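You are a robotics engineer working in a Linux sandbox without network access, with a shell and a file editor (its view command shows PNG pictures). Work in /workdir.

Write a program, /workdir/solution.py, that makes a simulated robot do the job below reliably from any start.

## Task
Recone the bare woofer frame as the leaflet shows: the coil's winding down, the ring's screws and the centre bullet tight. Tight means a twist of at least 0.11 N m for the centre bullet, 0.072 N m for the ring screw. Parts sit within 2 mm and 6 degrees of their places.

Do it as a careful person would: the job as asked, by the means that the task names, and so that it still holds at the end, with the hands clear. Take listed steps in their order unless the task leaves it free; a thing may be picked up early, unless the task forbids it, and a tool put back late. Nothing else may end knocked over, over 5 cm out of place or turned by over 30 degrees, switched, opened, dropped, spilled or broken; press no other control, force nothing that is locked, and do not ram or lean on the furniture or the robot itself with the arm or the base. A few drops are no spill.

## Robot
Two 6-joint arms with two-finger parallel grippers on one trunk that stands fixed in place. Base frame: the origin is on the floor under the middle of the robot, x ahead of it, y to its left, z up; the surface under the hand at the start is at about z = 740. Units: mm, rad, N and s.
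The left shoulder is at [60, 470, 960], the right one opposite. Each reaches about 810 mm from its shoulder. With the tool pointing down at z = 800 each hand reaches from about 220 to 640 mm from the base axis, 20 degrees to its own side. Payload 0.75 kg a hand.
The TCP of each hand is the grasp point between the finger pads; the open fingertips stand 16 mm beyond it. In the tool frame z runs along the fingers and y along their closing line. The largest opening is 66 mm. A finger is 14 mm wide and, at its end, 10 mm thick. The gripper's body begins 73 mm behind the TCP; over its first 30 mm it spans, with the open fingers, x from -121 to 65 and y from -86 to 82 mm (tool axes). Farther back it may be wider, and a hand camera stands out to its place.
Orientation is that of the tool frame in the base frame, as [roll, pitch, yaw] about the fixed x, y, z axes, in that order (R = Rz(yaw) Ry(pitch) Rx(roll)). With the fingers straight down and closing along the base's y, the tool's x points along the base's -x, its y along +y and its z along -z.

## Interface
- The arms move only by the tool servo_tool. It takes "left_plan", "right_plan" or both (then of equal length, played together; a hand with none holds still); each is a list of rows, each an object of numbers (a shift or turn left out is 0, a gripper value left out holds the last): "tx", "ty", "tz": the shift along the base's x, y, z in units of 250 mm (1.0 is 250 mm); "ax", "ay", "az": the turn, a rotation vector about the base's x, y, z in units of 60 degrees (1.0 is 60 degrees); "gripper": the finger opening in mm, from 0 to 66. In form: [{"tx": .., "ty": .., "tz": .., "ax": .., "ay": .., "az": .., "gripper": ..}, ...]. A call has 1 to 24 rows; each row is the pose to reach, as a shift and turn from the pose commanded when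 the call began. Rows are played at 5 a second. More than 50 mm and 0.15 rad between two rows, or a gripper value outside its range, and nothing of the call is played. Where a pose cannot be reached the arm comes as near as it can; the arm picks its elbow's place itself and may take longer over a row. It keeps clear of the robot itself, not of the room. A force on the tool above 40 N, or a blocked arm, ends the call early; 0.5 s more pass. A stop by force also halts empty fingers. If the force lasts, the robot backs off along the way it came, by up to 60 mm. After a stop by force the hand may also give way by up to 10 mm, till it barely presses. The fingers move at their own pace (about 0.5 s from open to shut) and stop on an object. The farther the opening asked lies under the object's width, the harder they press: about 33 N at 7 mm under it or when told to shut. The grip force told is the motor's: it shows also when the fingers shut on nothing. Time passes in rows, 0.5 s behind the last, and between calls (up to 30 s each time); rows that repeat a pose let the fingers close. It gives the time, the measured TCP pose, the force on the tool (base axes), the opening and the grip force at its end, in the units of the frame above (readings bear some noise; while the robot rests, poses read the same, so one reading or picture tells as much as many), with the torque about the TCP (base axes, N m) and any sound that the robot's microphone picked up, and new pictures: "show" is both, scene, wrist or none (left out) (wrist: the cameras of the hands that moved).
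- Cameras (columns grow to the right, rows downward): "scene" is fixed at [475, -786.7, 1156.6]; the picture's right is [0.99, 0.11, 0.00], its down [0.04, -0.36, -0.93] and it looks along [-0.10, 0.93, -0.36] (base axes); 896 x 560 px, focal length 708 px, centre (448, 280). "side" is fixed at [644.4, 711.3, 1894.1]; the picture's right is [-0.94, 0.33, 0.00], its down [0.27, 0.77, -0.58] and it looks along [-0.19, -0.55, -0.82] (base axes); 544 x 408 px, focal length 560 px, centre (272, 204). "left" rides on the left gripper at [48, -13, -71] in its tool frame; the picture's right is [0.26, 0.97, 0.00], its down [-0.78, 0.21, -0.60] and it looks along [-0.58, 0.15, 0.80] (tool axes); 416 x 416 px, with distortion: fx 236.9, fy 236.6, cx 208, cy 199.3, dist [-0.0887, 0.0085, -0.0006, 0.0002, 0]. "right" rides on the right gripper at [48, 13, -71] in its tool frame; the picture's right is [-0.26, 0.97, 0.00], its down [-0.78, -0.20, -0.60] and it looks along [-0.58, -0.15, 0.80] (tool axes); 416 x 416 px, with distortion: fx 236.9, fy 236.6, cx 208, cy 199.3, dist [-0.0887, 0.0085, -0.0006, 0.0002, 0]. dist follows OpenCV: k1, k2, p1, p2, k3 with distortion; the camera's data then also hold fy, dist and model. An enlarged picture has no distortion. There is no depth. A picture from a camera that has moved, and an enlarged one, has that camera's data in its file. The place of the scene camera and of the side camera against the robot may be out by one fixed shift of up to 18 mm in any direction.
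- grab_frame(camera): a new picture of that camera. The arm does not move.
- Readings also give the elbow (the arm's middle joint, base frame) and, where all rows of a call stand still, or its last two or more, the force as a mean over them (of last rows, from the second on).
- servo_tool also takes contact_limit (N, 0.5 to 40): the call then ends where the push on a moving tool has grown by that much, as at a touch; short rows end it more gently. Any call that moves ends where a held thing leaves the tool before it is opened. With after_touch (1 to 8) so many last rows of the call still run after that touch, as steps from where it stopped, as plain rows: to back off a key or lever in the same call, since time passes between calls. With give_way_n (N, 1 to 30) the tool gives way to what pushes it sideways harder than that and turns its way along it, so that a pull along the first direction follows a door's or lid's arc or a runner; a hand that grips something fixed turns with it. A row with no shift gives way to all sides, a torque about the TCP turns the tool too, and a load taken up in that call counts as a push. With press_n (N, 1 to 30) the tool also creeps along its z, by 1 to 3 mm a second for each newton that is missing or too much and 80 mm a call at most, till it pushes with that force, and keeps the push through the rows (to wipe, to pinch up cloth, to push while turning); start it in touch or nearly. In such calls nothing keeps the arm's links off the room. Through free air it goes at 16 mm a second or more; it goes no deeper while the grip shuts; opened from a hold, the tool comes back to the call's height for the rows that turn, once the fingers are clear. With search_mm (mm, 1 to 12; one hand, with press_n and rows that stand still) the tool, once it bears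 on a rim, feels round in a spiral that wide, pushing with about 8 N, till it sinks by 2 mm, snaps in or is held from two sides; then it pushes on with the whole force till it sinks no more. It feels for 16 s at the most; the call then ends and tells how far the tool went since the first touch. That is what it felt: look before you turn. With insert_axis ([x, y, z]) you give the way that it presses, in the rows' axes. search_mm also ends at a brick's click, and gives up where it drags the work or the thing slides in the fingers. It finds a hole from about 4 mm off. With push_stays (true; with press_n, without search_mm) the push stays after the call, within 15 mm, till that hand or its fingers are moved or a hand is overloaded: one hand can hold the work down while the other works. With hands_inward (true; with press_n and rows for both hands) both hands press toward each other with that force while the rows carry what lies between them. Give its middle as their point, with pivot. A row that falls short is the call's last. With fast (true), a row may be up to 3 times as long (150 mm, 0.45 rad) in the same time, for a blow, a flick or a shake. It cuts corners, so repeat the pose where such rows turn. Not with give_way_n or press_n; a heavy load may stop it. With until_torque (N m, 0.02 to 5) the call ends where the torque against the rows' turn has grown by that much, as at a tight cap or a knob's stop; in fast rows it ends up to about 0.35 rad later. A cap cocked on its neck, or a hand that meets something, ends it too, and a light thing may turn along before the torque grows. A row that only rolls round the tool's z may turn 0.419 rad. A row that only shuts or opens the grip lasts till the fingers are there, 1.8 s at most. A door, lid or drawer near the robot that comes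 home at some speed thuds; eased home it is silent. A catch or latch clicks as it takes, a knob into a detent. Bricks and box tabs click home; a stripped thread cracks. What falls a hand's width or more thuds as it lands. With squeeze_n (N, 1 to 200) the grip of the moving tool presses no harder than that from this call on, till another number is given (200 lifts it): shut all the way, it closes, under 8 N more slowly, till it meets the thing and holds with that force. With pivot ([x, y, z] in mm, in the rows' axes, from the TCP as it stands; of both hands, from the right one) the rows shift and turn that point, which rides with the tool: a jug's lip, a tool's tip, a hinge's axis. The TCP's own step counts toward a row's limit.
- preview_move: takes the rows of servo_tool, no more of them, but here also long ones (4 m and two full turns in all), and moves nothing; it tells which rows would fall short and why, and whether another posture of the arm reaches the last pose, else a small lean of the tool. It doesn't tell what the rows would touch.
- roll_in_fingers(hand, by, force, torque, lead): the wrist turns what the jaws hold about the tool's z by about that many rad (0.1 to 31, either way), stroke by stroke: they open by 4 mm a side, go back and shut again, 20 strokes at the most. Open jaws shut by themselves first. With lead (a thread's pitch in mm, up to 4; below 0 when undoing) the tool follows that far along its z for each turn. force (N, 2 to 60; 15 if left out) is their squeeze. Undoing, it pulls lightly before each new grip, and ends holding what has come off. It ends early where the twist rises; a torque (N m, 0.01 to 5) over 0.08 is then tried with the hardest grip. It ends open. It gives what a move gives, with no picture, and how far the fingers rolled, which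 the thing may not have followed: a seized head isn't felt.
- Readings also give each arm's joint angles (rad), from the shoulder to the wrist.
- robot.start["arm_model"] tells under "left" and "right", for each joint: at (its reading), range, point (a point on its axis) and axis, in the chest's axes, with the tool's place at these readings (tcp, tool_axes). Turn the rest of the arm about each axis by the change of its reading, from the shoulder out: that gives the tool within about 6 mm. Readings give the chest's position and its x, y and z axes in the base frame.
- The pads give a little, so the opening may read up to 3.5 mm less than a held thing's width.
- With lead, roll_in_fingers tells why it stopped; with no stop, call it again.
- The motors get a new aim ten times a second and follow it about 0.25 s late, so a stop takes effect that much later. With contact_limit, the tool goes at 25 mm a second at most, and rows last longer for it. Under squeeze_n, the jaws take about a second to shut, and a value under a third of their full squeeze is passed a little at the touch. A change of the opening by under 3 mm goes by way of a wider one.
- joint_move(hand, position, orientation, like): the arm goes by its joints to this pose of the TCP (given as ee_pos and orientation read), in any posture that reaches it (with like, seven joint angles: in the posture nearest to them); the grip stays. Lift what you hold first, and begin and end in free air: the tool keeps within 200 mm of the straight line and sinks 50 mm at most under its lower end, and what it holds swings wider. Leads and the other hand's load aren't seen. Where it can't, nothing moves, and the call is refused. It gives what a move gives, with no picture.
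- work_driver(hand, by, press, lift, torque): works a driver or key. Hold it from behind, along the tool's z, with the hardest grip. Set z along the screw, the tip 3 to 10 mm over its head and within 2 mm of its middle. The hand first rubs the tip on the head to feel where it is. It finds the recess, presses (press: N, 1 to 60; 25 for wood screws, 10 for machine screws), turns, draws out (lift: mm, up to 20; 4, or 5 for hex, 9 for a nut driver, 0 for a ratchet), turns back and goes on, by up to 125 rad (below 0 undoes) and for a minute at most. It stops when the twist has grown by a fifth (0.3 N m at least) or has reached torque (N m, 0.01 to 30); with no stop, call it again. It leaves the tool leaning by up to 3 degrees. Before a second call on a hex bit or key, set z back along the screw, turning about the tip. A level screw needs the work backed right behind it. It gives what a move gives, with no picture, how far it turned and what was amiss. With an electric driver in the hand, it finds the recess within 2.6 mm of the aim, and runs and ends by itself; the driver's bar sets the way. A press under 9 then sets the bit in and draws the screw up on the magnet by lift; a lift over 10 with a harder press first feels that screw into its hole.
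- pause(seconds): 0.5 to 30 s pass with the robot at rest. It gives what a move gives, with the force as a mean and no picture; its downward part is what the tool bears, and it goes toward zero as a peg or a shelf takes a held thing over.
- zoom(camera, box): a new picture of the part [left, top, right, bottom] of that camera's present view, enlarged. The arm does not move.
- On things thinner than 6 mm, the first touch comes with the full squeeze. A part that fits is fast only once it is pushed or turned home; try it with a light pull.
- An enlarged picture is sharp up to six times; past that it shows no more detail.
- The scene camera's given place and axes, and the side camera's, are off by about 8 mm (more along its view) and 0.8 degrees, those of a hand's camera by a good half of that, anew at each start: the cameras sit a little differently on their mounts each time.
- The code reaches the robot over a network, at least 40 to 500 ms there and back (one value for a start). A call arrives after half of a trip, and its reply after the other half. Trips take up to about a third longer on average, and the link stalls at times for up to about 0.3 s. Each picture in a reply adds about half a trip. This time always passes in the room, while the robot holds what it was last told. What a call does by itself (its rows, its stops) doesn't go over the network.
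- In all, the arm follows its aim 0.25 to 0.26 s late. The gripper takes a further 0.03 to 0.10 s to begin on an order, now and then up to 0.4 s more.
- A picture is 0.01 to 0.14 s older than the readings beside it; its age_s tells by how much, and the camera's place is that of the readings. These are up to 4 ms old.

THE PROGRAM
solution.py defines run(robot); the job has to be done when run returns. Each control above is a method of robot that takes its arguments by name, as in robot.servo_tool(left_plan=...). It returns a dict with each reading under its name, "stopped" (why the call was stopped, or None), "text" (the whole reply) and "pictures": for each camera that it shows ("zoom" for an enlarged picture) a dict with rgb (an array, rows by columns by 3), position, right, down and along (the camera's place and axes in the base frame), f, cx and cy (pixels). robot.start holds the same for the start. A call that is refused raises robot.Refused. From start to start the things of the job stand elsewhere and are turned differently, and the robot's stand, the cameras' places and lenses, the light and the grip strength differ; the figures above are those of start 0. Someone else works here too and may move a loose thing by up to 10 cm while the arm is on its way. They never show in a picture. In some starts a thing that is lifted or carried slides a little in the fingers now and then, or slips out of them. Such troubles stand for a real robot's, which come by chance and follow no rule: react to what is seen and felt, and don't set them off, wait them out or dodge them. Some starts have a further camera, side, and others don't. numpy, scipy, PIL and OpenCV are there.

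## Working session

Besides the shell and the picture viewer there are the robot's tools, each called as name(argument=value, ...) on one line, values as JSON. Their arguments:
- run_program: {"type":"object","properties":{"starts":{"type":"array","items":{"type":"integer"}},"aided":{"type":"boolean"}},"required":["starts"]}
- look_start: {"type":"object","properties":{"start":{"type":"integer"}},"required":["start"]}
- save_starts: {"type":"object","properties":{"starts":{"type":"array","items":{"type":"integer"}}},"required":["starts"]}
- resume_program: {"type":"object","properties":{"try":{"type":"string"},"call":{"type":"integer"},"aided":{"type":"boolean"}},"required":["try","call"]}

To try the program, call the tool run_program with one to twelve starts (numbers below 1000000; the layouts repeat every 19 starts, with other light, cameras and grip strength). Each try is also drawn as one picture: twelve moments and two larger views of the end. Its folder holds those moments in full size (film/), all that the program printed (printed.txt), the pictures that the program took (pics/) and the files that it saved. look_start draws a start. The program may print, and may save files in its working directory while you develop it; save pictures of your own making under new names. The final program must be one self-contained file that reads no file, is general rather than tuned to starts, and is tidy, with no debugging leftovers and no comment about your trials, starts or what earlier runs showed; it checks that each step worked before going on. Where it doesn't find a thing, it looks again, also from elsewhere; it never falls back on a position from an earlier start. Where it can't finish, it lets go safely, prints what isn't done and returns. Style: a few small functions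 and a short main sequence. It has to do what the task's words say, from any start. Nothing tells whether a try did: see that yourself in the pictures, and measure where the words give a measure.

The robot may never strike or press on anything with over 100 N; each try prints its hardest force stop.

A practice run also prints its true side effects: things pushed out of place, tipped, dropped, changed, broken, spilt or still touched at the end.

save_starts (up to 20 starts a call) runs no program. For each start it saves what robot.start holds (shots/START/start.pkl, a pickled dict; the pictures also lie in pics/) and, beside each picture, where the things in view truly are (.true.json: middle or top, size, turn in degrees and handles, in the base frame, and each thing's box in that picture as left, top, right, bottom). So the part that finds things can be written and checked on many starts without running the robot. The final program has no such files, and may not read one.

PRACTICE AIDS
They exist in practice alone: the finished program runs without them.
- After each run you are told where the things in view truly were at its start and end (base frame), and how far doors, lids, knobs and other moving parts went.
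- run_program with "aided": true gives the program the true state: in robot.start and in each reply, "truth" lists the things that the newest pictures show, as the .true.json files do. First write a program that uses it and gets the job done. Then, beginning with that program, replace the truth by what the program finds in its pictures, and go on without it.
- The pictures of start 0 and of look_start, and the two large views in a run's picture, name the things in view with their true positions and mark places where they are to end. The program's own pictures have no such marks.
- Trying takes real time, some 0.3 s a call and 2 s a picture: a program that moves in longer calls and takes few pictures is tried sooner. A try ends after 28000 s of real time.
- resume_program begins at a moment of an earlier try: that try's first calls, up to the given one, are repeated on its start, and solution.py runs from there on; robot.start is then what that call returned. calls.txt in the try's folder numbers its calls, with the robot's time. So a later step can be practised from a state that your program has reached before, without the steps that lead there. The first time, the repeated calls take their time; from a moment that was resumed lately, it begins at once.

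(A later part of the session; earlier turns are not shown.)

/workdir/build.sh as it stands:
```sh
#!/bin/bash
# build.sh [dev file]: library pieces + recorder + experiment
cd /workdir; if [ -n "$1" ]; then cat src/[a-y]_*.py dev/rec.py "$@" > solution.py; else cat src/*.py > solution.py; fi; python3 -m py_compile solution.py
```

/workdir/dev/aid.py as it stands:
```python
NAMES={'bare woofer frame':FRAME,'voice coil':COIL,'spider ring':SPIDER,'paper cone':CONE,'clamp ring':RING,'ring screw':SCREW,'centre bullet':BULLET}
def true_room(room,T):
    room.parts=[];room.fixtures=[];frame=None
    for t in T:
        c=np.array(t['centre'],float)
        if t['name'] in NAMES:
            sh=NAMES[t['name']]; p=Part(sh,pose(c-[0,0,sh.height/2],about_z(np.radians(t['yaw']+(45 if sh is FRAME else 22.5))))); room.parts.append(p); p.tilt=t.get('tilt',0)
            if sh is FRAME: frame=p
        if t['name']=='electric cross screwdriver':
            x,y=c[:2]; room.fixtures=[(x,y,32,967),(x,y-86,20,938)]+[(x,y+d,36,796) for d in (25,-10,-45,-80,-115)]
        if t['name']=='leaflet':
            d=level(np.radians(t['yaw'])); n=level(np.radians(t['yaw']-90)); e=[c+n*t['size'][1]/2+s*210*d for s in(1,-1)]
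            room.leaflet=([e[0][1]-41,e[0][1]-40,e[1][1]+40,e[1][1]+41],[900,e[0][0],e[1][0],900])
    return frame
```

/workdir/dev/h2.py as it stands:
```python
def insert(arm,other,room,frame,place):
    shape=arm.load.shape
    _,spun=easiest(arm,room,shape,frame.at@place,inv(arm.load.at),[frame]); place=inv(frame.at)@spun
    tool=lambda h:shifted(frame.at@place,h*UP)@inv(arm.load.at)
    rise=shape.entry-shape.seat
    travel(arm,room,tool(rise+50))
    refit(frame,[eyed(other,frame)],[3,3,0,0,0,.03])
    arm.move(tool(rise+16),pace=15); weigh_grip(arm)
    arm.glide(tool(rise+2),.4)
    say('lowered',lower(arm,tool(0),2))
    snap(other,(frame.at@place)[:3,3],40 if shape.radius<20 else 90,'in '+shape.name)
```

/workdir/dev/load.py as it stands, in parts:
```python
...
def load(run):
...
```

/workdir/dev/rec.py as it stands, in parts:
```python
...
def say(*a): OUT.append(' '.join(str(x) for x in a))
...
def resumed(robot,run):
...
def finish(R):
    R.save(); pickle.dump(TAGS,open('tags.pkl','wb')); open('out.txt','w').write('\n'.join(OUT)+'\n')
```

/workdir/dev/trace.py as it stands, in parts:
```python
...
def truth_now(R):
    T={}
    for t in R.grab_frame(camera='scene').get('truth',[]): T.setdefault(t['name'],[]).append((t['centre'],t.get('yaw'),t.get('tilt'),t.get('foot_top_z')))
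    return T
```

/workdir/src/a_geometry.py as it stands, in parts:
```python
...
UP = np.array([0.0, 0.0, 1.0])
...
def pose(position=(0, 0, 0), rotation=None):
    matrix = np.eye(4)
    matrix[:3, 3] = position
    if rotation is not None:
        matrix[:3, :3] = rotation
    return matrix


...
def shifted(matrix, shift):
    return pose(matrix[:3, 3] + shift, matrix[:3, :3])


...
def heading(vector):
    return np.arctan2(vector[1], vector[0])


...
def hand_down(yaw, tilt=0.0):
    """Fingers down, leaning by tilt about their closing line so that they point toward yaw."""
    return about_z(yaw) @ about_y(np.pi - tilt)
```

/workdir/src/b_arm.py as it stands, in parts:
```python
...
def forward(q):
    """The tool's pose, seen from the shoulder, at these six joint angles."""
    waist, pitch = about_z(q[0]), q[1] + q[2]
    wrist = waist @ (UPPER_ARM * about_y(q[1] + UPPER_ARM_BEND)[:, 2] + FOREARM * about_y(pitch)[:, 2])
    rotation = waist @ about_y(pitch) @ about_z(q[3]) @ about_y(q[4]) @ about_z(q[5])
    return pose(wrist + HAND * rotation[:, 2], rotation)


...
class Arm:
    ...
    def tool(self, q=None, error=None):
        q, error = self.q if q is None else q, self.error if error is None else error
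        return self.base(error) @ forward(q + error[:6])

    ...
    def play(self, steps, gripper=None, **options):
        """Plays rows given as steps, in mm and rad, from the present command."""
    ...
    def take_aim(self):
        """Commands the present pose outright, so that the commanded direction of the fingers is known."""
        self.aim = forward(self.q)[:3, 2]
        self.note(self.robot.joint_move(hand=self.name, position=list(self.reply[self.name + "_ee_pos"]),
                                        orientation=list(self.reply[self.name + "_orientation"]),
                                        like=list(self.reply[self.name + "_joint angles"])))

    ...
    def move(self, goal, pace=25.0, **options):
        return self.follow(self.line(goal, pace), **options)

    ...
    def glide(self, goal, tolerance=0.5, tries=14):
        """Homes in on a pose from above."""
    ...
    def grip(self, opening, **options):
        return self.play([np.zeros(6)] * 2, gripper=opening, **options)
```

resume_program(try="021_start1", call=405, aided=true)

```text
start 1: the program ran to its end; ended at 970 s after 52 calls; force stops 0; side effects: wf screw3 is still touched; picture: runs/022_start1/film.png
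truly, at the start (base frame, mm): bare woofer frame middle [359.0, 81.0, 776.0], turned -102.0 degrees; voice coil middle [403.0, 203.0, 760.0], turned -100.0 degrees; spider ring middle [338.0, 323.0, 754.0], turned -87.0 degrees; paper cone middle [495.0, 355.0, 754.0], turned -139.0 degrees; clamp ring middle [392.0, -195.0, 744.0], turned 4.0 degrees; centre bullet middle [504.0, -91.0, 777.0], turned -97.0 degrees; ring screw middle [574.0, 85.0, 749.0], turned -17.0 degrees; ring screw middle [382.0, -83.0, 749.0], turned 5.0 degrees; ring screw middle [560.0, 216.0, 749.0], turned -150.0 degrees; ring screw middle [494.0, 101.0, 749.0], turned 118.0 degrees; electric cross screwdriver middle [549.0, -148.0, 899.0], turned -90.0 degrees; way bar (green end pushed in: it drives in; red: o middle [544.0, -148.0, 848.0], slid to 5.0 (shut -5.0, open 5.0); cross screwdriver middle [550.0, -234.0, 841.0], turned -90.0 degrees; electric cross screwdriver shaft middle [550.0, -148.0, 795.0], turned to -0.0 degrees (shut 0.0, open 360.0); leaflet middle [746.0, 225.0, 873.0], turned -84.0 degrees
truly, at the end (base frame, mm): bare woofer frame middle [359.0, 77.0, 776.0], turned -98.0 degrees; voice coil middle [359.0, 77.0, 772.0], turned -107.0 degrees; spider ring middle [359.0, 77.0, 778.0], turned -108.0 degrees; paper cone middle [360.0, 77.0, 796.0], turned -173.0 degrees; clamp ring middle [359.0, 77.0, 809.0], turned 127.0 degrees; centre bullet middle [504.0, -91.0, 777.0], turned -97.0 degrees; ring screw middle [574.0, 85.0, 749.0], turned -17.0 degrees; ring screw middle [560.0, 216.0, 749.0], turned -150.0 degrees; ring screw middle [319.0, 131.0, 808.0], turned 63.0 degrees; electric cross screwdriver shaft middle [550.0, -148.0, 795.0], turned to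 -0.0 degrees (shut 0.0, open 360.0); electric cross screwdriver middle [549.0, -148.0, 899.0], turned -90.0 degrees; scrap tray middle [420.0, -490.0, 754.0], turned -90.0 degrees; cross screwdriver middle [550.0, -234.0, 841.0], turned -90.0 degrees; leaflet middle [746.0, 225.0, 873.0], turned -84.0 degrees
truly, parts that move: way bar (green end pushed in: it drives in; red: o slides from -5 (shut) to 5 (open) mm: 5 at the start, 5 to 5 on the way, 5 at the end; electric cross screwdriver shaft turns from 0 (shut) to 360 (open) degrees: -0 at the start, -0 to -0 on the way, -0 at the end
```

```bash
cd /workdir; d=$(ls -d runs/* | tail -1); grep RES $d/out.txt; cat $d/printed.txt;  tail -1 $d/calls.txt
```

```text
RES 0 0.04 1.193 None 0.028 0.1 [ 0.98 -1.22 12.23]
RES 0 0.07 1.189 None 0.002 0.0 [ 0.08 -0.91 11.24]
RES 0 0.1 1.19 None 0.024 0.0 [ 0.08 -0.82 10.44]
RES 0 0.13 1.19 None 0.055 0.1 [-0.52 -0.71  9.95]
RES 0 0.16 1.174 None 0.015 0.0 [-0.01  0.08  9.65]
RES 0 0.2 1.18 None 0.026 0.1 [-0.02 -0.02  9.25]
RES 0 0.25 1.186 None 0.036 0.1 [-0.11  0.18  9.06]
RES [([318.0, 130.0, 808.0], 64.0), ([359.0, 76.0, 776.0], -98.0)]
RES 15 0.04 1.191 None 0.0 17.5 [ 0.1  -0.55  1.55]
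RES [([318.0, 131.0, 808.0], 64.0), ([359.0, 76.0, 776.0], -98.0)]
RES 200 0.04 0.706 stopped in row 6 (left hand): the torque grew by the amount asked; the commanded pose is now the measured one 0.127 25.4 [0.13 0.46 1.36]
RES 200 0.07 1.194 None -0.04 26.6 [0.31 0.15 1.56]
RES [([319.0, 131.0, 808.0], 63.0), ([359.0, 77.0, 776.0], -98.0)]
457 969.3 s grab_frame
```

```bash
cd /workdir; python3 - <<'E'
import pickle
log=pickle.load(open('runs/022_start1/log.pkl','rb'))
for t in log[-1][2]['truth']:
    if 'screw' in t['name'] and t['centre'][2]>790 and 'driver' not in t['name']: print(t)
for n,k,r in log:
    if r.get('stopped'): print(r['text'])
E
cat > dev/e14.py <<'E'
def twist(a): return float(np.array(a.reply[a.name+'_moment'])@forward(a.q)[:3,2])
def roll(a,angle,pace=.4,**k):
    n=int(abs(angle)/pace)+1; st=np.r_[0,0,0,a.aim*angle]
    return a.play([st*(i+1)/n for i in range(n)],**k)
def run(robot):
    R,arms,F=resumed(robot,'021_start1'); L,Rr=arms; a=L
    try:
        def state():
            T=truth_now(R); return str([(s[0],s[1]) for s in T['ring screw'] if s[0][2]>790]+[T['bare woofer frame'][0][:2]])
        hole=np.array([319,130.5,813]); T0=pose(hole+16*UP,hand_down(heading(hole-a.shoulder)+.3))
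        for sq,x,z in ((0,0,8),(200,0,1.5),(200,0,0),(200,3.3,0),(200,6,0),(200,-2,0),(10,3.3,0),(200,3.3,1.5)):
            T=T0@pose([-x,0,0]); a.grip(18); a.move(shifted(T,16*UP),pace=15); a.take_aim(); a.glide(shifted(T,z*UP),.7,9)
            if sq: a.grip(0,squeeze_n=sq); a.grip(0)
            D=[];M=[]; piv=[float(v) for v in forward(a.q)[:3,0]*x]
            roll(a,.4,.2,pivot=piv)
            for i in range(3):
                for s in(-1,1):
                    piv=[float(v) for v in forward(a.q)[:3,0]*x]
                    if s<0 and sq: a.grip(14)
                    q0=a.q[5]; r=roll(a,s*.4,.2,pivot=piv); D.append(round((s*.4-a.q[5]+q0)*1000,1)); M.append(round(twist(a),2))
                    if s<0 and sq: a.grip(0); a.grip(0)
            say('RES',sq,x,z,D,M,r['left_finger_force'],a.opening,a.tool()[:3,3]-T0[:3,3],state())
    finally: finish(R)
E
./build.sh dev/aid.py dev/trace.py dev/h2.py dev/e14.py
```

```text
{'name': 'ring screw', 'centre': [319.0, 131.0, 808.0], 'size': [9.0, 9.0, 18.0], 'yaw': 63.0, 'tilt': 0, 'foot_top_z': [799.0, 817.0]}
clock: 950.5
left_ee_pos: [317.5, 129.4, 828.8]
left_orientation: [3.137, -0.004, 2.126]
left_wrist_force: [-3.3, 4.6, -1.7]
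left_moment: [-0.34, -0.33, -0.13]
left_gripper_width: 7.3
left_finger_force: 25.4
left_joint angles: [0.925, 0.45, 0.0, 1.745, -0.007, 0.949, -0.087]
left_elbow: [169.8, 322.6, 1203.5]
right_ee_pos: [217.5, -349.7, 1044.6]
right_orientation: [-3.086, 0.305, -1.619]
right_wrist_force: [0.1, 0.0, -0.5]
right_moment: [-0.01, 0.02, 0.01]
right_gripper_width: 66.0
right_finger_force: 0.0
right_joint angles: [0.401, -0.686, 0.0, 2.241, 0.251, 1.405, -1.133]
right_elbow: [-71.5, -526.6, 1229.1]
left joints allow a turn about the tool's z of: [2.967, -3.142]
chest position: [-0.1, -0.1, 959.9]
chest axes: [[1.0, 0.0, 0.0], [0.0, 1.0, 0.0], [0.0, 0.0, 1.0]]
stops so far: 1, the hardest at 40 N
stopped in row 6 (left hand): the torque grew by the amount asked; the commanded pose is now the measured one
```

resume_program(try="021_start1", call=405, aided=true)

```text
start 1: the program ran to its end; ended at 1198 s after 218 calls; force stops 1, the hardest at 40 N; side effects: wf screw3 is still touched; picture: runs/023_start1/film.png
truly, at the start (base frame, mm): bare woofer frame middle [359.0, 81.0, 776.0], turned -102.0 degrees; voice coil middle [403.0, 203.0, 760.0], turned -100.0 degrees; spider ring middle [338.0, 323.0, 754.0], turned -87.0 degrees; paper cone middle [495.0, 355.0, 754.0], turned -139.0 degrees; clamp ring middle [392.0, -195.0, 744.0], turned 4.0 degrees; centre bullet middle [504.0, -91.0, 777.0], turned -97.0 degrees; ring screw middle [574.0, 85.0, 749.0], turned -17.0 degrees; ring screw middle [382.0, -83.0, 749.0], turned 5.0 degrees; ring screw middle [560.0, 216.0, 749.0], turned -150.0 degrees; ring screw middle [494.0, 101.0, 749.0], turned 118.0 degrees; electric cross screwdriver middle [549.0, -148.0, 899.0], turned -90.0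 degrees; way bar (green end pushed in: it drives in; red: o middle [544.0, -148.0, 848.0], slid to 5.0 (shut -5.0, open 5.0); cross screwdriver middle [550.0, -234.0, 841.0], turned -90.0 degrees; electric cross screwdriver shaft middle [550.0, -148.0, 795.0], turned to -0.0 degrees (shut 0.0, open 360.0); leaflet middle [746.0, 225.0, 873.0], turned -84.0 degrees
truly, at the end (base frame, mm): bare woofer frame middle [357.0, 75.0, 776.0], turned -100.0 degrees; voice coil middle [357.0, 76.0, 772.0], turned -108.0 degrees; spider ring middle [357.0, 76.0, 778.0], turned -109.0 degrees; paper cone middle [358.0, 76.0, 796.0], turned -175.0 degrees; clamp ring middle [357.0, 76.0, 809.0], turned 125.0 degrees; centre bullet middle [504.0, -91.0, 777.0], turned -97.0 degrees; ring screw middle [574.0, 85.0, 749.0], turned -17.0 degrees; ring screw middle [560.0, 216.0, 749.0], turned -150.0 degrees; ring screw middle [318.0, 131.0, 808.0], turned 63.0 degrees; electric cross screwdriver shaft middle [550.0, -148.0, 795.0], turned to -0.0 degrees (shut 0.0, open 360.0); electric cross screwdriver middle [549.0, -148.0, 899.0], turned -90.0 degrees; scrap tray middle [420.0, -490.0, 754.0], turned -90.0 degrees; cross screwdriver middle [550.0, -234.0, 841.0], turned -90.0 degrees; leaflet middle [746.0, 225.0, 873.0], turned -84.0 degrees
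truly, parts that move: way bar (green end pushed in: it drives in; red: o slides from -5 (shut) to 5 (open) mm: 5 at the start, 5 to 5 on the way, 5 at the end; electric cross screwdriver shaft turns from 0 (shut) to 360 (open) degrees: -0 at the start, -0 to -0 on the way, -0 at the end
```

```bash
cd /workdir; d=$(ls -d runs/* | tail -1); grep RES $d/out.txt | sed 's/np.float64//g'; cat $d/printed.txt;  tail -1 $d/calls.txt
```

```text
RES 0 0 8 [(-16.5), (15.1), (-17.2), (17.8), (-14.5), (16.2)] [0.07, -0.08, 0.08, -0.03, 0.07, -0.03] 0.0 17.8 [-0.89  0.48  5.69] [([318.0, 130.0, 808.0], 64.0), ([359.0, 76.0, 776.0], -98.0)]
RES 200 0 1.5 [(-9.5), (13.2), (-11.0), (6.8), (-11.3), (11.0)] [0.05, -0.05, -0.01, -0.07, 0.02, -0.06] 25.9 7.4 [ 0.6  -0.85  1.16] [([319.0, 131.0, 808.0], 63.0), ([359.0, 76.0, 776.0], -98.0)]
RES 200 0 0 [(-21.2), (28.4), (-22.9), (32.0), (-20.8), (14.7)] [0.02, -0.23, 0.2, -0.3, -0.02, -0.14] 26.6 8.0 [0.3  0.14 0.34] [([319.0, 131.0, 808.0], 63.0), ([360.0, 76.0, 776.0], -98.0)]
RES 200 3.3 0 [(-25.1), (34.2), (-20.9), (25.7), (-27.9), (28.2)] [0.03, -0.23, -0.0, -0.19, 0.05, -0.17] 25.7 7.9 [ 1.47 -3.77  0.34] [([318.0, 130.0, 808.0], 63.0), ([360.0, 75.0, 776.0], -98.0)]
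RES 200 6 0 [(-21.7), (19.9), (-21.4), (18.3), (-27.0), (23.2)] [0.01, -0.15, 0.15, -0.09, 0.03, -0.11] 20.6 0.0 [ 8.44 -5.94  0.42] [([318.0, 132.0, 808.0], 64.0), ([357.0, 77.0, 776.0], -100.0)]
RES 200 -2 0 [(-18.7), (-2.4), (8.5), (0.1), (2.1), (0.1)] [-0.03, -0.08, 0.09, 0.01, 0.06, -0.05] 26.1 7.5 [ 2.15 -1.09  1.38] [([319.0, 133.0, 808.0], 63.0), ([357.0, 77.0, 776.0], -100.0)]
RES 10 3.3 0 [(-18.2), (20.4), (-27.5), (23.8), (-24.2), (25.5)] [0.18, -0.13, 0.17, -0.15, 0.04, -0.17] 14.6 8.4 [ 3.08 -2.58  0.27] [([319.0, 132.0, 808.0], 63.0), ([357.0, 77.0, 776.0], -100.0)]
RES 200 3.3 1.5 [(-11.9), (28.9), (-16.0), (31.4), (-19.4), (22.4)] [-0.02, -0.17, -0.03, -0.31, -0.03, -0.17] 26.1 8.2 [ 1.97 -3.57  0.35] [([318.0, 131.0, 808.0], 63.0), ([357.0, 75.0, 776.0], -100.0)]
623 1197.6 s grab_frame
```

```bash
cd /workdir && ls -la . src dev runs && wc -l src/*.py
```

```text
.:
total 100
drwxr-xr-x 10 agent agent  4096 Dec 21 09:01 .
drwxr-xr-x 22 root  root   4096 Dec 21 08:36 ..
drwxr-xr-x  2 agent agent  4096 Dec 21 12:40 __pycache__
-rwxr-xr-x  1 agent agent   229 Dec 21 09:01 build.sh
drwxr-xr-x  2 agent agent  4096 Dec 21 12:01 dev
-rw-r--r--  1 agent agent   670 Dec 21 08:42 mont.py
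drwxr-xr-x  2 agent agent  4096 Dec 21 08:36 pics
drwxr-xr-x 26 agent agent  4096 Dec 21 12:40 runs
drwxr-xr-x 21 agent agent  4096 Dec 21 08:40 shots
-rw-r--r--  1 agent agent 41210 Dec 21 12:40 solution.py
drwxr-xr-x  2 agent agent  4096 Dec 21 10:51 src
drwxr-xr-x  3 agent agent  4096 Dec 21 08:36 start0
drwxr-xr-x  2 agent agent  4096 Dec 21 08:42 v

dev:
total 712
drwxr-xr-x  2 agent agent   4096 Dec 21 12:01 .
drwxr-xr-x 10 agent agent   4096 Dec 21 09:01 ..
-rw-r--r--  1 agent agent    957 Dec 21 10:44 aid.py
-rw-r--r--  1 agent agent   2548 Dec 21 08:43 base.py
-rw-r--r--  1 agent agent 516159 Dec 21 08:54 cal.pkl
-rw-r--r--  1 agent agent   3787 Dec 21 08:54 cal.py
-rw-r--r--  1 agent agent    909 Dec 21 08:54 cal2.py
-rw-r--r--  1 agent agent   1821 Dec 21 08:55 cal3.py
-rw-r--r--  1 agent agent   1277 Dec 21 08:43 e1.py
-rw-r--r--  1 agent agent   1306 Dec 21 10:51 e10.py
-rw-r--r--  1 agent agent   1555 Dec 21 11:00 e11.py
-rw-r--r--  1 agent agent    595 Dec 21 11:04 e12.py
-rw-r--r--  1 agent agent   1413 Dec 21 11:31 e13.py
-rw-r--r--  1 agent agent   1429 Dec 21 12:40 e14.py
-rw-r--r--  1 agent agent   1939 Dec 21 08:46 e2.py
-rw-r--r--  1 agent agent   1257 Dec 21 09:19 e3.py
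-rw-r--r--  1 agent agent    789 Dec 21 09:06 e4.py
-rw-r--r--  1 agent agent    814 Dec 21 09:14 e5.py
-rw-r--r--  1 agent agent   1737 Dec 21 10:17 e6.py
-rw-r--r--  1 agent agent   1730 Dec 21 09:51 e7.py
-rw-r--r--  1 agent agent   3362 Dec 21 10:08 e8.py
-rw-r--r--  1 agent agent   1317 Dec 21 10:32 e9.py
-rw-r--r--  1 agent agent   1101 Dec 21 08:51 geo.py
-rw-r--r--  1 agent agent   1547 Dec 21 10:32 h1.py
-rw-r--r--  1 agent agent    560 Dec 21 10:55 h2.py
-rw-r--r--  1 agent agent    963 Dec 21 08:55 kin.py
-rw-r--r--  1 agent agent   2103 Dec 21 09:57 lib.py
-rw-r--r--  1 agent agent    765 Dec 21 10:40 load.py
-rw-r--r--  1 agent agent    761 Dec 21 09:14 p5.py
-rw-r--r--  1 agent agent    963 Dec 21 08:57 play.py
-rw-r--r--  1 agent agent   1412 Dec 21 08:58 play2.py
-rw-r--r--  1 agent agent   1773 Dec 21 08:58 play3.py
-rw-r--r--  1 agent agent    755 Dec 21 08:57 plot.py
-rw-r--r--  1 agent agent    942 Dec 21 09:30 q1.py
-rw-r--r--  1 agent agent    595 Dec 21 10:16 q10.py
-rw-r--r--  1 agent agent    923 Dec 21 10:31 q11.py
-rw-r--r--  1 agent agent   1146 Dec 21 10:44 q12.py
-rw-r--r--  1 agent agent    469 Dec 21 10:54 q13.py
-rw-r--r--  1 agent agent    662 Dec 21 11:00 q14.py
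-rw-r--r--  1 agent agent    843 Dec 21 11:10 q15.py
-rw-r--r--  1 agent agent    513 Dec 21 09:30 q2.py
-rw-r--r--  1 agent agent    603 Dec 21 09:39 q3.py
-rw-r--r--  1 agent agent   1580 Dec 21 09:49 q4.py
-rw-r--r--  1 agent agent    631 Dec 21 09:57 q5.py
-rw-r--r--  1 agent agent   2383 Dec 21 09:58 q6.py
-rw-r--r--  1 agent agent   2584 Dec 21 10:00 q7.py
-rw-r--r--  1 agent agent   1522 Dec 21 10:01 q8.py
-rw-r--r--  1 agent agent   1512 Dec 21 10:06 q9.py
-rw-r--r--  1 agent agent   2330 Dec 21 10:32 rec.py
-rw-r--r--  1 agent agent    531 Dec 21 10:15 show.py
-rw-r--r--  1 agent agent   1354 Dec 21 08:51 t1.py
-rw-r--r--  1 agent agent   1382 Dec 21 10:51 trace.py

runs:
total 104
drwxr-xr-x 26 agent agent 4096 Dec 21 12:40 .
drwxr-xr-x 10 agent agent 4096 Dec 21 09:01 ..
drwxr-xr-x  4 agent agent 4096 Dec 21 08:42 002_start1
drwxr-xr-x  4 agent agent 4096 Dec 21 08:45 003_start1
drwxr-xr-x  4 agent agent 4096 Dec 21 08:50 004_start0
drwxr-xr-x  4 agent agent 4096 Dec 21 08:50 004_start10
drwxr-xr-x  4 agent agent 4096 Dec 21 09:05 005_start1
drwxr-xr-x  4 agent agent 4096 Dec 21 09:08 006_start1
drwxr-xr-x  4 agent agent 4096 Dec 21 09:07 006_start20
drwxr-xr-x  4 agent agent 4096 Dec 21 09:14 007_start1
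drwxr-xr-x  4 agent agent 4096 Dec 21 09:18 008_start1
drwxr-xr-x  4 agent agent 4096 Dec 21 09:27 009_start7
drwxr-xr-x  4 agent agent 4096 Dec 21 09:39 010_start7
drwxr-xr-x  4 agent agent 4096 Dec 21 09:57 011_start10
drwxr-xr-x  4 agent agent 4096 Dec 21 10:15 012_start1
drwxr-xr-x  4 agent agent 4096 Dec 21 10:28 013_start1
drwxr-xr-x  4 agent agent 4096 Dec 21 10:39 014_start1
drwxr-xr-x  4 agent agent 4096 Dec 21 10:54 015_start1
drwxr-xr-x  4 agent agent 4096 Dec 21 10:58 016_start1
drwxr-xr-x  4 agent agent 4096 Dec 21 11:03 017_start1
drwxr-xr-x  4 agent agent 4096 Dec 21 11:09 018_start1
drwxr-xr-x  4 agent agent 4096 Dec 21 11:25 019_start1
drwxr-xr-x  4 agent agent 4096 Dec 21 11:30 020_start1
drwxr-xr-x  4 agent agent 4096 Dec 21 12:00 021_start1
drwxr-xr-x  4 agent agent 4096 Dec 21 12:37 022_start1
drwxr-xr-x  4 agent agent 4096 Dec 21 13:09 023_start1

src:
total 56
drwxr-xr-x  2 agent agent 4096 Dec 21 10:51 .
drwxr-xr-x 10 agent agent 4096 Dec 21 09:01 ..
-rw-r--r--  1 agent agent 2207 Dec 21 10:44 a_geometry.py
-rw-r--r--  1 agent agent 8008 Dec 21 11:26 b_arm.py
-rw-r--r--  1 agent agent 4730 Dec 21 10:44 c_parts.py
-rw-r--r--  1 agent agent 6438 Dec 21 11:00 d_vision.py
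-rw-r--r--  1 agent agent 4320 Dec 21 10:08 e_calibrate.py
-rw-r--r--  1 agent agent 6101 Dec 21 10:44 f_planning.py
-rw-r--r--  1 agent agent 2748 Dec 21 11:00 g_handling.py
   84 src/a_geometry.py
  159 src/b_arm.py
   90 src/c_parts.py
  127 src/d_vision.py
   78 src/e_calibrate.py
  120 src/f_planning.py
   72 src/g_handling.py
  730 total
```

```bash
cd /workdir && cat src/a_geometry.py src/b_arm.py
```

```text
"""Recone the woofer: coil, spider, cone, clamp ring, four screws, centre bullet.

The arms' readings are off by millimetres and degrees, so each arm is first calibrated on the woofer
frame with its hand camera. Parts are located, on the bench and in the fingers, by fitting their outlines.
Lengths are in mm; poses are 4 x 4 matrices in the base frame.
"""
from dataclasses import dataclass

import cv2
import numpy as np
from scipy.optimize import least_squares
from scipy.spatial.transform import Rotation

BENCH = 740.0
RIM = 805.0
TALLEST = 970.0
UP = np.array([0.0, 0.0, 1.0])
inv, norm = np.linalg.inv, np.linalg.norm


class Trouble(Exception):
    """A step could not be done."""


# ---------------------------------------------------------------- geometry

def turn(vector):
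    return cv2.Rodrigues(np.array(vector, float))[0]


def turn_vector(rotation):
    return Rotation.from_matrix(rotation).as_rotvec()


def about_y(angle):
    return turn([0, angle, 0])


def about_z(angle):
    return turn([0, 0, angle])


def pose(position=(0, 0, 0), rotation=None):
    matrix = np.eye(4)
    matrix[:3, 3] = position
    if rotation is not None:
        matrix[:3, :3] = rotation
    return matrix


def nudged(matrix, step):
    """The pose shifted by step[:3] and turned about its own origin by step[3:], both in the outer axes."""
    return pose(matrix[:3, 3] + step[:3], turn(step[3:]) @ matrix[:3, :3])


def shifted(matrix, shift):
    return pose(matrix[:3, 3] + shift, matrix[:3, :3])


def gap(start, end):
    """The step that nudges one pose onto another."""
    return np.r_[end[:3, 3] - start[:3, 3], turn_vector(end[:3, :3] @ start[:3, :3].T)]


def placed(matrix, points):
    return np.asarray(points, float) @ matrix[:3, :3].T + matrix[:3, 3]


def heading(vector):
    return np.arctan2(vector[1], vector[0])


def level(angle):
    return np.stack([np.cos(angle), np.sin(angle), np.zeros_like(angle)], -1)


def wrapped(angle, period=2 * np.pi):
    return (angle + period / 2) % period - period / 2


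def hand_down(yaw, tilt=0.0):
    """Fingers down, leaning by tilt about their closing line so that they point toward yaw."""
    return about_z(yaw) @ about_y(np.pi - tilt)


# ---------------------------------------------------------------- arms

UPPER_ARM, UPPER_ARM_BEND, FOREARM, HAND = 305.85, 0.196, 300.0, 199.8
REACH = 597.0
JOINT_GIVE = np.array([4.0, 7.5, 5.0, 25.0, 13.0, 0.0]) / 1000  # rad of lag for each N m
LEAD_UP = np.array([1.5, 8.0, 5.0, 2.0, 4.0, 2.0]) / 1000  # lag at which friction lets a joint go
LEAD_DOWN = np.array([1.5, 22.0, 5.0, 2.0, 4.0, 2.0]) / 1000
TIP = np.array([3.3, 0, 16])  # the middle of the fingers' ends
ROW_UNITS = np.repeat([250, np.pi / 3], 3)
DEGREE = np.pi / 180
ERROR_SPREAD = np.r_[np.array([1, 1, 1, 3, 3, 3]) * DEGREE, [4.0] * 3, [0.5 * DEGREE] * 2, [4.0] * 3, [0.5 * DEGREE] * 3]


def forward(q):
    """The tool's pose, seen from the shoulder, at these six joint angles."""
    waist, pitch = about_z(q[0]), q[1] + q[2]
    wrist = waist @ (UPPER_ARM * about_y(q[1] + UPPER_ARM_BEND)[:, 2] + FOREARM * about_y(pitch)[:, 2])
    rotation = waist @ about_y(pitch) @ about_z(q[3]) @ about_y(q[4]) @ about_z(q[5])
    return pose(wrist + HAND * rotation[:, 2], rotation)


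def backward(tool):
    """The joint angles, elbow up, for a tool pose seen from the shoulder."""
    wrist = tool[:3, 3] - HAND * tool[:3, 2]
    span = min(norm(wrist), UPPER_ARM + FOREARM - 1e-3)
    bend = np.arccos((span ** 2 - UPPER_ARM ** 2 - FOREARM ** 2) / (2 * UPPER_ARM * FOREARM))
    upper = np.arctan2(norm(wrist[:2]), wrist[2]) - np.arctan2(FOREARM * np.sin(bend), UPPER_ARM + FOREARM * np.cos(bend))
    rest = (about_z(heading(wrist)) @ about_y(upper + bend)).T @ tool[:3, :3]
    return np.array([heading(wrist), upper - UPPER_ARM_BEND, bend + UPPER_ARM_BEND, heading(rest[:, 2]),
                     np.arccos(np.clip(rest[2, 2], -1, 1)), np.arctan2(rest[2, 1], -rest[2, 0])])


def jacobian(q):
    return np.array([gap(forward(q), forward(q + step)) for step in np.eye(6) * 1e-5]).T / 1e-5


def lead(travel):
    """How far the command must run ahead of joints that are to travel this way."""
    return np.where(travel > 0, LEAD_UP, LEAD_DOWN) * np.clip(travel / 0.004, -1, 1)


def camera_pose(picture):
    axes = np.array([picture["right"], picture["down"], picture["along"]]).T
    return pose(picture["position"], Rotation.from_matrix(axes).as_matrix())


class Arm:
    """One arm. Its poses are true ones: the readings, corrected by the calibrated errors."""

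    def __init__(self, robot, name):
        self.robot, self.name = robot, name
        self.side = 1 if name == "left" else -1
        self.shoulder = np.array(robot.start["arm_model"][name]["point"][1]) + robot.start["chest position"]
        self.error = np.zeros(len(ERROR_SPREAD))
        self.balance = np.zeros(3)
        self.load = None
        self.lens = robot.start["pictures"][name]
        self.note(robot.start)
        self.aim = -UP
        self.mount = inv(shifted(forward(self.q), self.shoulder)) @ camera_pose(self.lens)

    def note(self, reply):
        rotation = Rotation.from_euler("xyz", reply[self.name + "_orientation"]).as_matrix()
        self.q = backward(pose(reply[self.name + "_ee_pos"] - self.shoulder, rotation))
        self.opening = reply[self.name + "_gripper_width"]
        self.reply = reply
        force, arm = np.array(reply[self.name + "_wrist_force"]), jacobian(self.q)
        moment = reply[self.name + "_moment"] - np.cross(HAND * rotation[:, 2], force) / 1000
        self.lag = -JOINT_GIVE * (arm.T @ np.r_[force / 1000, moment])
        return reply

    def base(self, error):
        return pose(self.shoulder + error[6:9], turn([error[9], error[10], 0]))

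    def tool(self, q=None, error=None):
        q, error = self.q if q is None else q, self.error if error is None else error
        return self.base(error) @ forward(q + error[:6])

    def eye(self, error=None):
        """The hand camera's pose in the tool frame."""
        return nudged(self.mount, (self.error if error is None else error)[11:])

    def joints(self, tool):
        return backward(inv(self.base(self.error)) @ tool) - self.error[:6]

    def reaches(self, tool, margin=0.0):
        q = self.joints(tool)
        span = norm(tool[:3, 3] - HAND * tool[:3, 2] - self.base(self.error)[:3, 3])
        return 200 < span < REACH - margin and abs(q[3]) < 1.5 and 0.3 < q[4] < 2.1 and abs(q[5]) < 2.85

    def play(self, steps, gripper=None, **options):
        """Plays rows given as steps, in mm and rad, from the present command."""
        rows = [dict(zip(("tx", "ty", "tz", "ax", "ay", "az"), map(float, step / ROW_UNITS))) for step in steps]
        if gripper is not None:
            rows = [dict(row, gripper=float(gripper)) for row in rows]
        reply = self.note(self.robot.servo_tool(**{self.name + "_plan": rows}, **options))
        self.aim = forward(self.q)[:3, 2] if reply["stopped"] else turn(steps[-1][3:]) @ self.aim
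        return reply

    def take_aim(self):
        """Commands the present pose outright, so that the commanded direction of the fingers is known."""
        self.aim = forward(self.q)[:3, 2]
        self.note(self.robot.joint_move(hand=self.name, position=list(self.reply[self.name + "_ee_pos"]),
                                        orientation=list(self.reply[self.name + "_orientation"]),
                                        like=list(self.reply[self.name + "_joint angles"])))

    def follow(self, path, **options):
        """Plays a path of joint angles, leading each joint so that friction does not bend it."""
        for first in range(0, len(path), 22):
            part, command = [self.q] + path[first:first + 22], forward(self.q + self.lag)
            steps = [gap(command, forward(b + lead((b - a) * len(path)))) for a, b in zip(part, part[1:])]
            if self.play([steps[0] / 2] + steps + steps[-1:], **options)["stopped"]:
                return False
        return True

    def line(self, goal, pace=25.0, start=None):
        start = self.tool() if start is None else start
        step = gap(start, goal)
        count = int(max(norm(step[:3]) / pace, norm(step[3:]) / 0.09)) + 1
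        return [self.joints(nudged(start, step * (i + 1) / count)) for i in range(count)]

    def arc(self, goal, start=None):
        start, end = self.q if start is None else self.joints(start), self.joints(goal)
        poses = [forward(q) for q in np.linspace(start, end, 9)]
        steps = np.array([gap(a, b) for a, b in zip(poses, poses[1:])])
        count = int(8 * max(norm(steps[:, :3], axis=1).max() / 28, norm(steps[:, 3:], axis=1).max() / 0.11)) + 1
        return list(np.linspace(start, end, count + 1)[1:])

    def move(self, goal, pace=25.0, **options):
        return self.follow(self.line(goal, pace), **options)

    def correct(self, goal, sink, gain=0.5, **options):
        """One step toward a pose, going down by sink. The elbow stays and the shoulder never turns back, for their friction."""
        miss = gap(self.tool(), goal) * [gain, gain, 0, 0.3, 0.3, 0.3] - np.r_[sink * UP, 0, 0, 0]
        for joints in ([0, 1, 3, 4, 5], [0, 3, 4, 5]):
            weights, travel = np.array([1, 1, 0.5, 15, 15, 15]), np.zeros(6)
            effect = jacobian(self.q + self.error[:6])[:, joints]
            travel[joints] = np.linalg.lstsq(effect * weights[:, None], miss * weights, rcond=None)[0]
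            if sink > 0 and travel[1] > 0:
                break
        step = jacobian(self.q) @ travel
        return self.play([step / 2, step], **options)

    def glide(self, goal, tolerance=0.5, tries=14):
        """Homes in on a pose from above."""
        for _ in range(tries):
            miss = gap(self.tool(), goal)
            if norm(miss[:2]) < tolerance and miss[2] > -0.6:
                break
            self.correct(goal, -0.5 * miss[2] * (miss[2] < -0.6))
        return gap(self.tool(), goal)

    def relax(self):
        """Stops pushing: the command goes to where the arm is."""
        self.follow([self.q])

    def grip(self, opening, **options):
        return self.play([np.zeros(6)] * 2, gripper=opening, **options)
```

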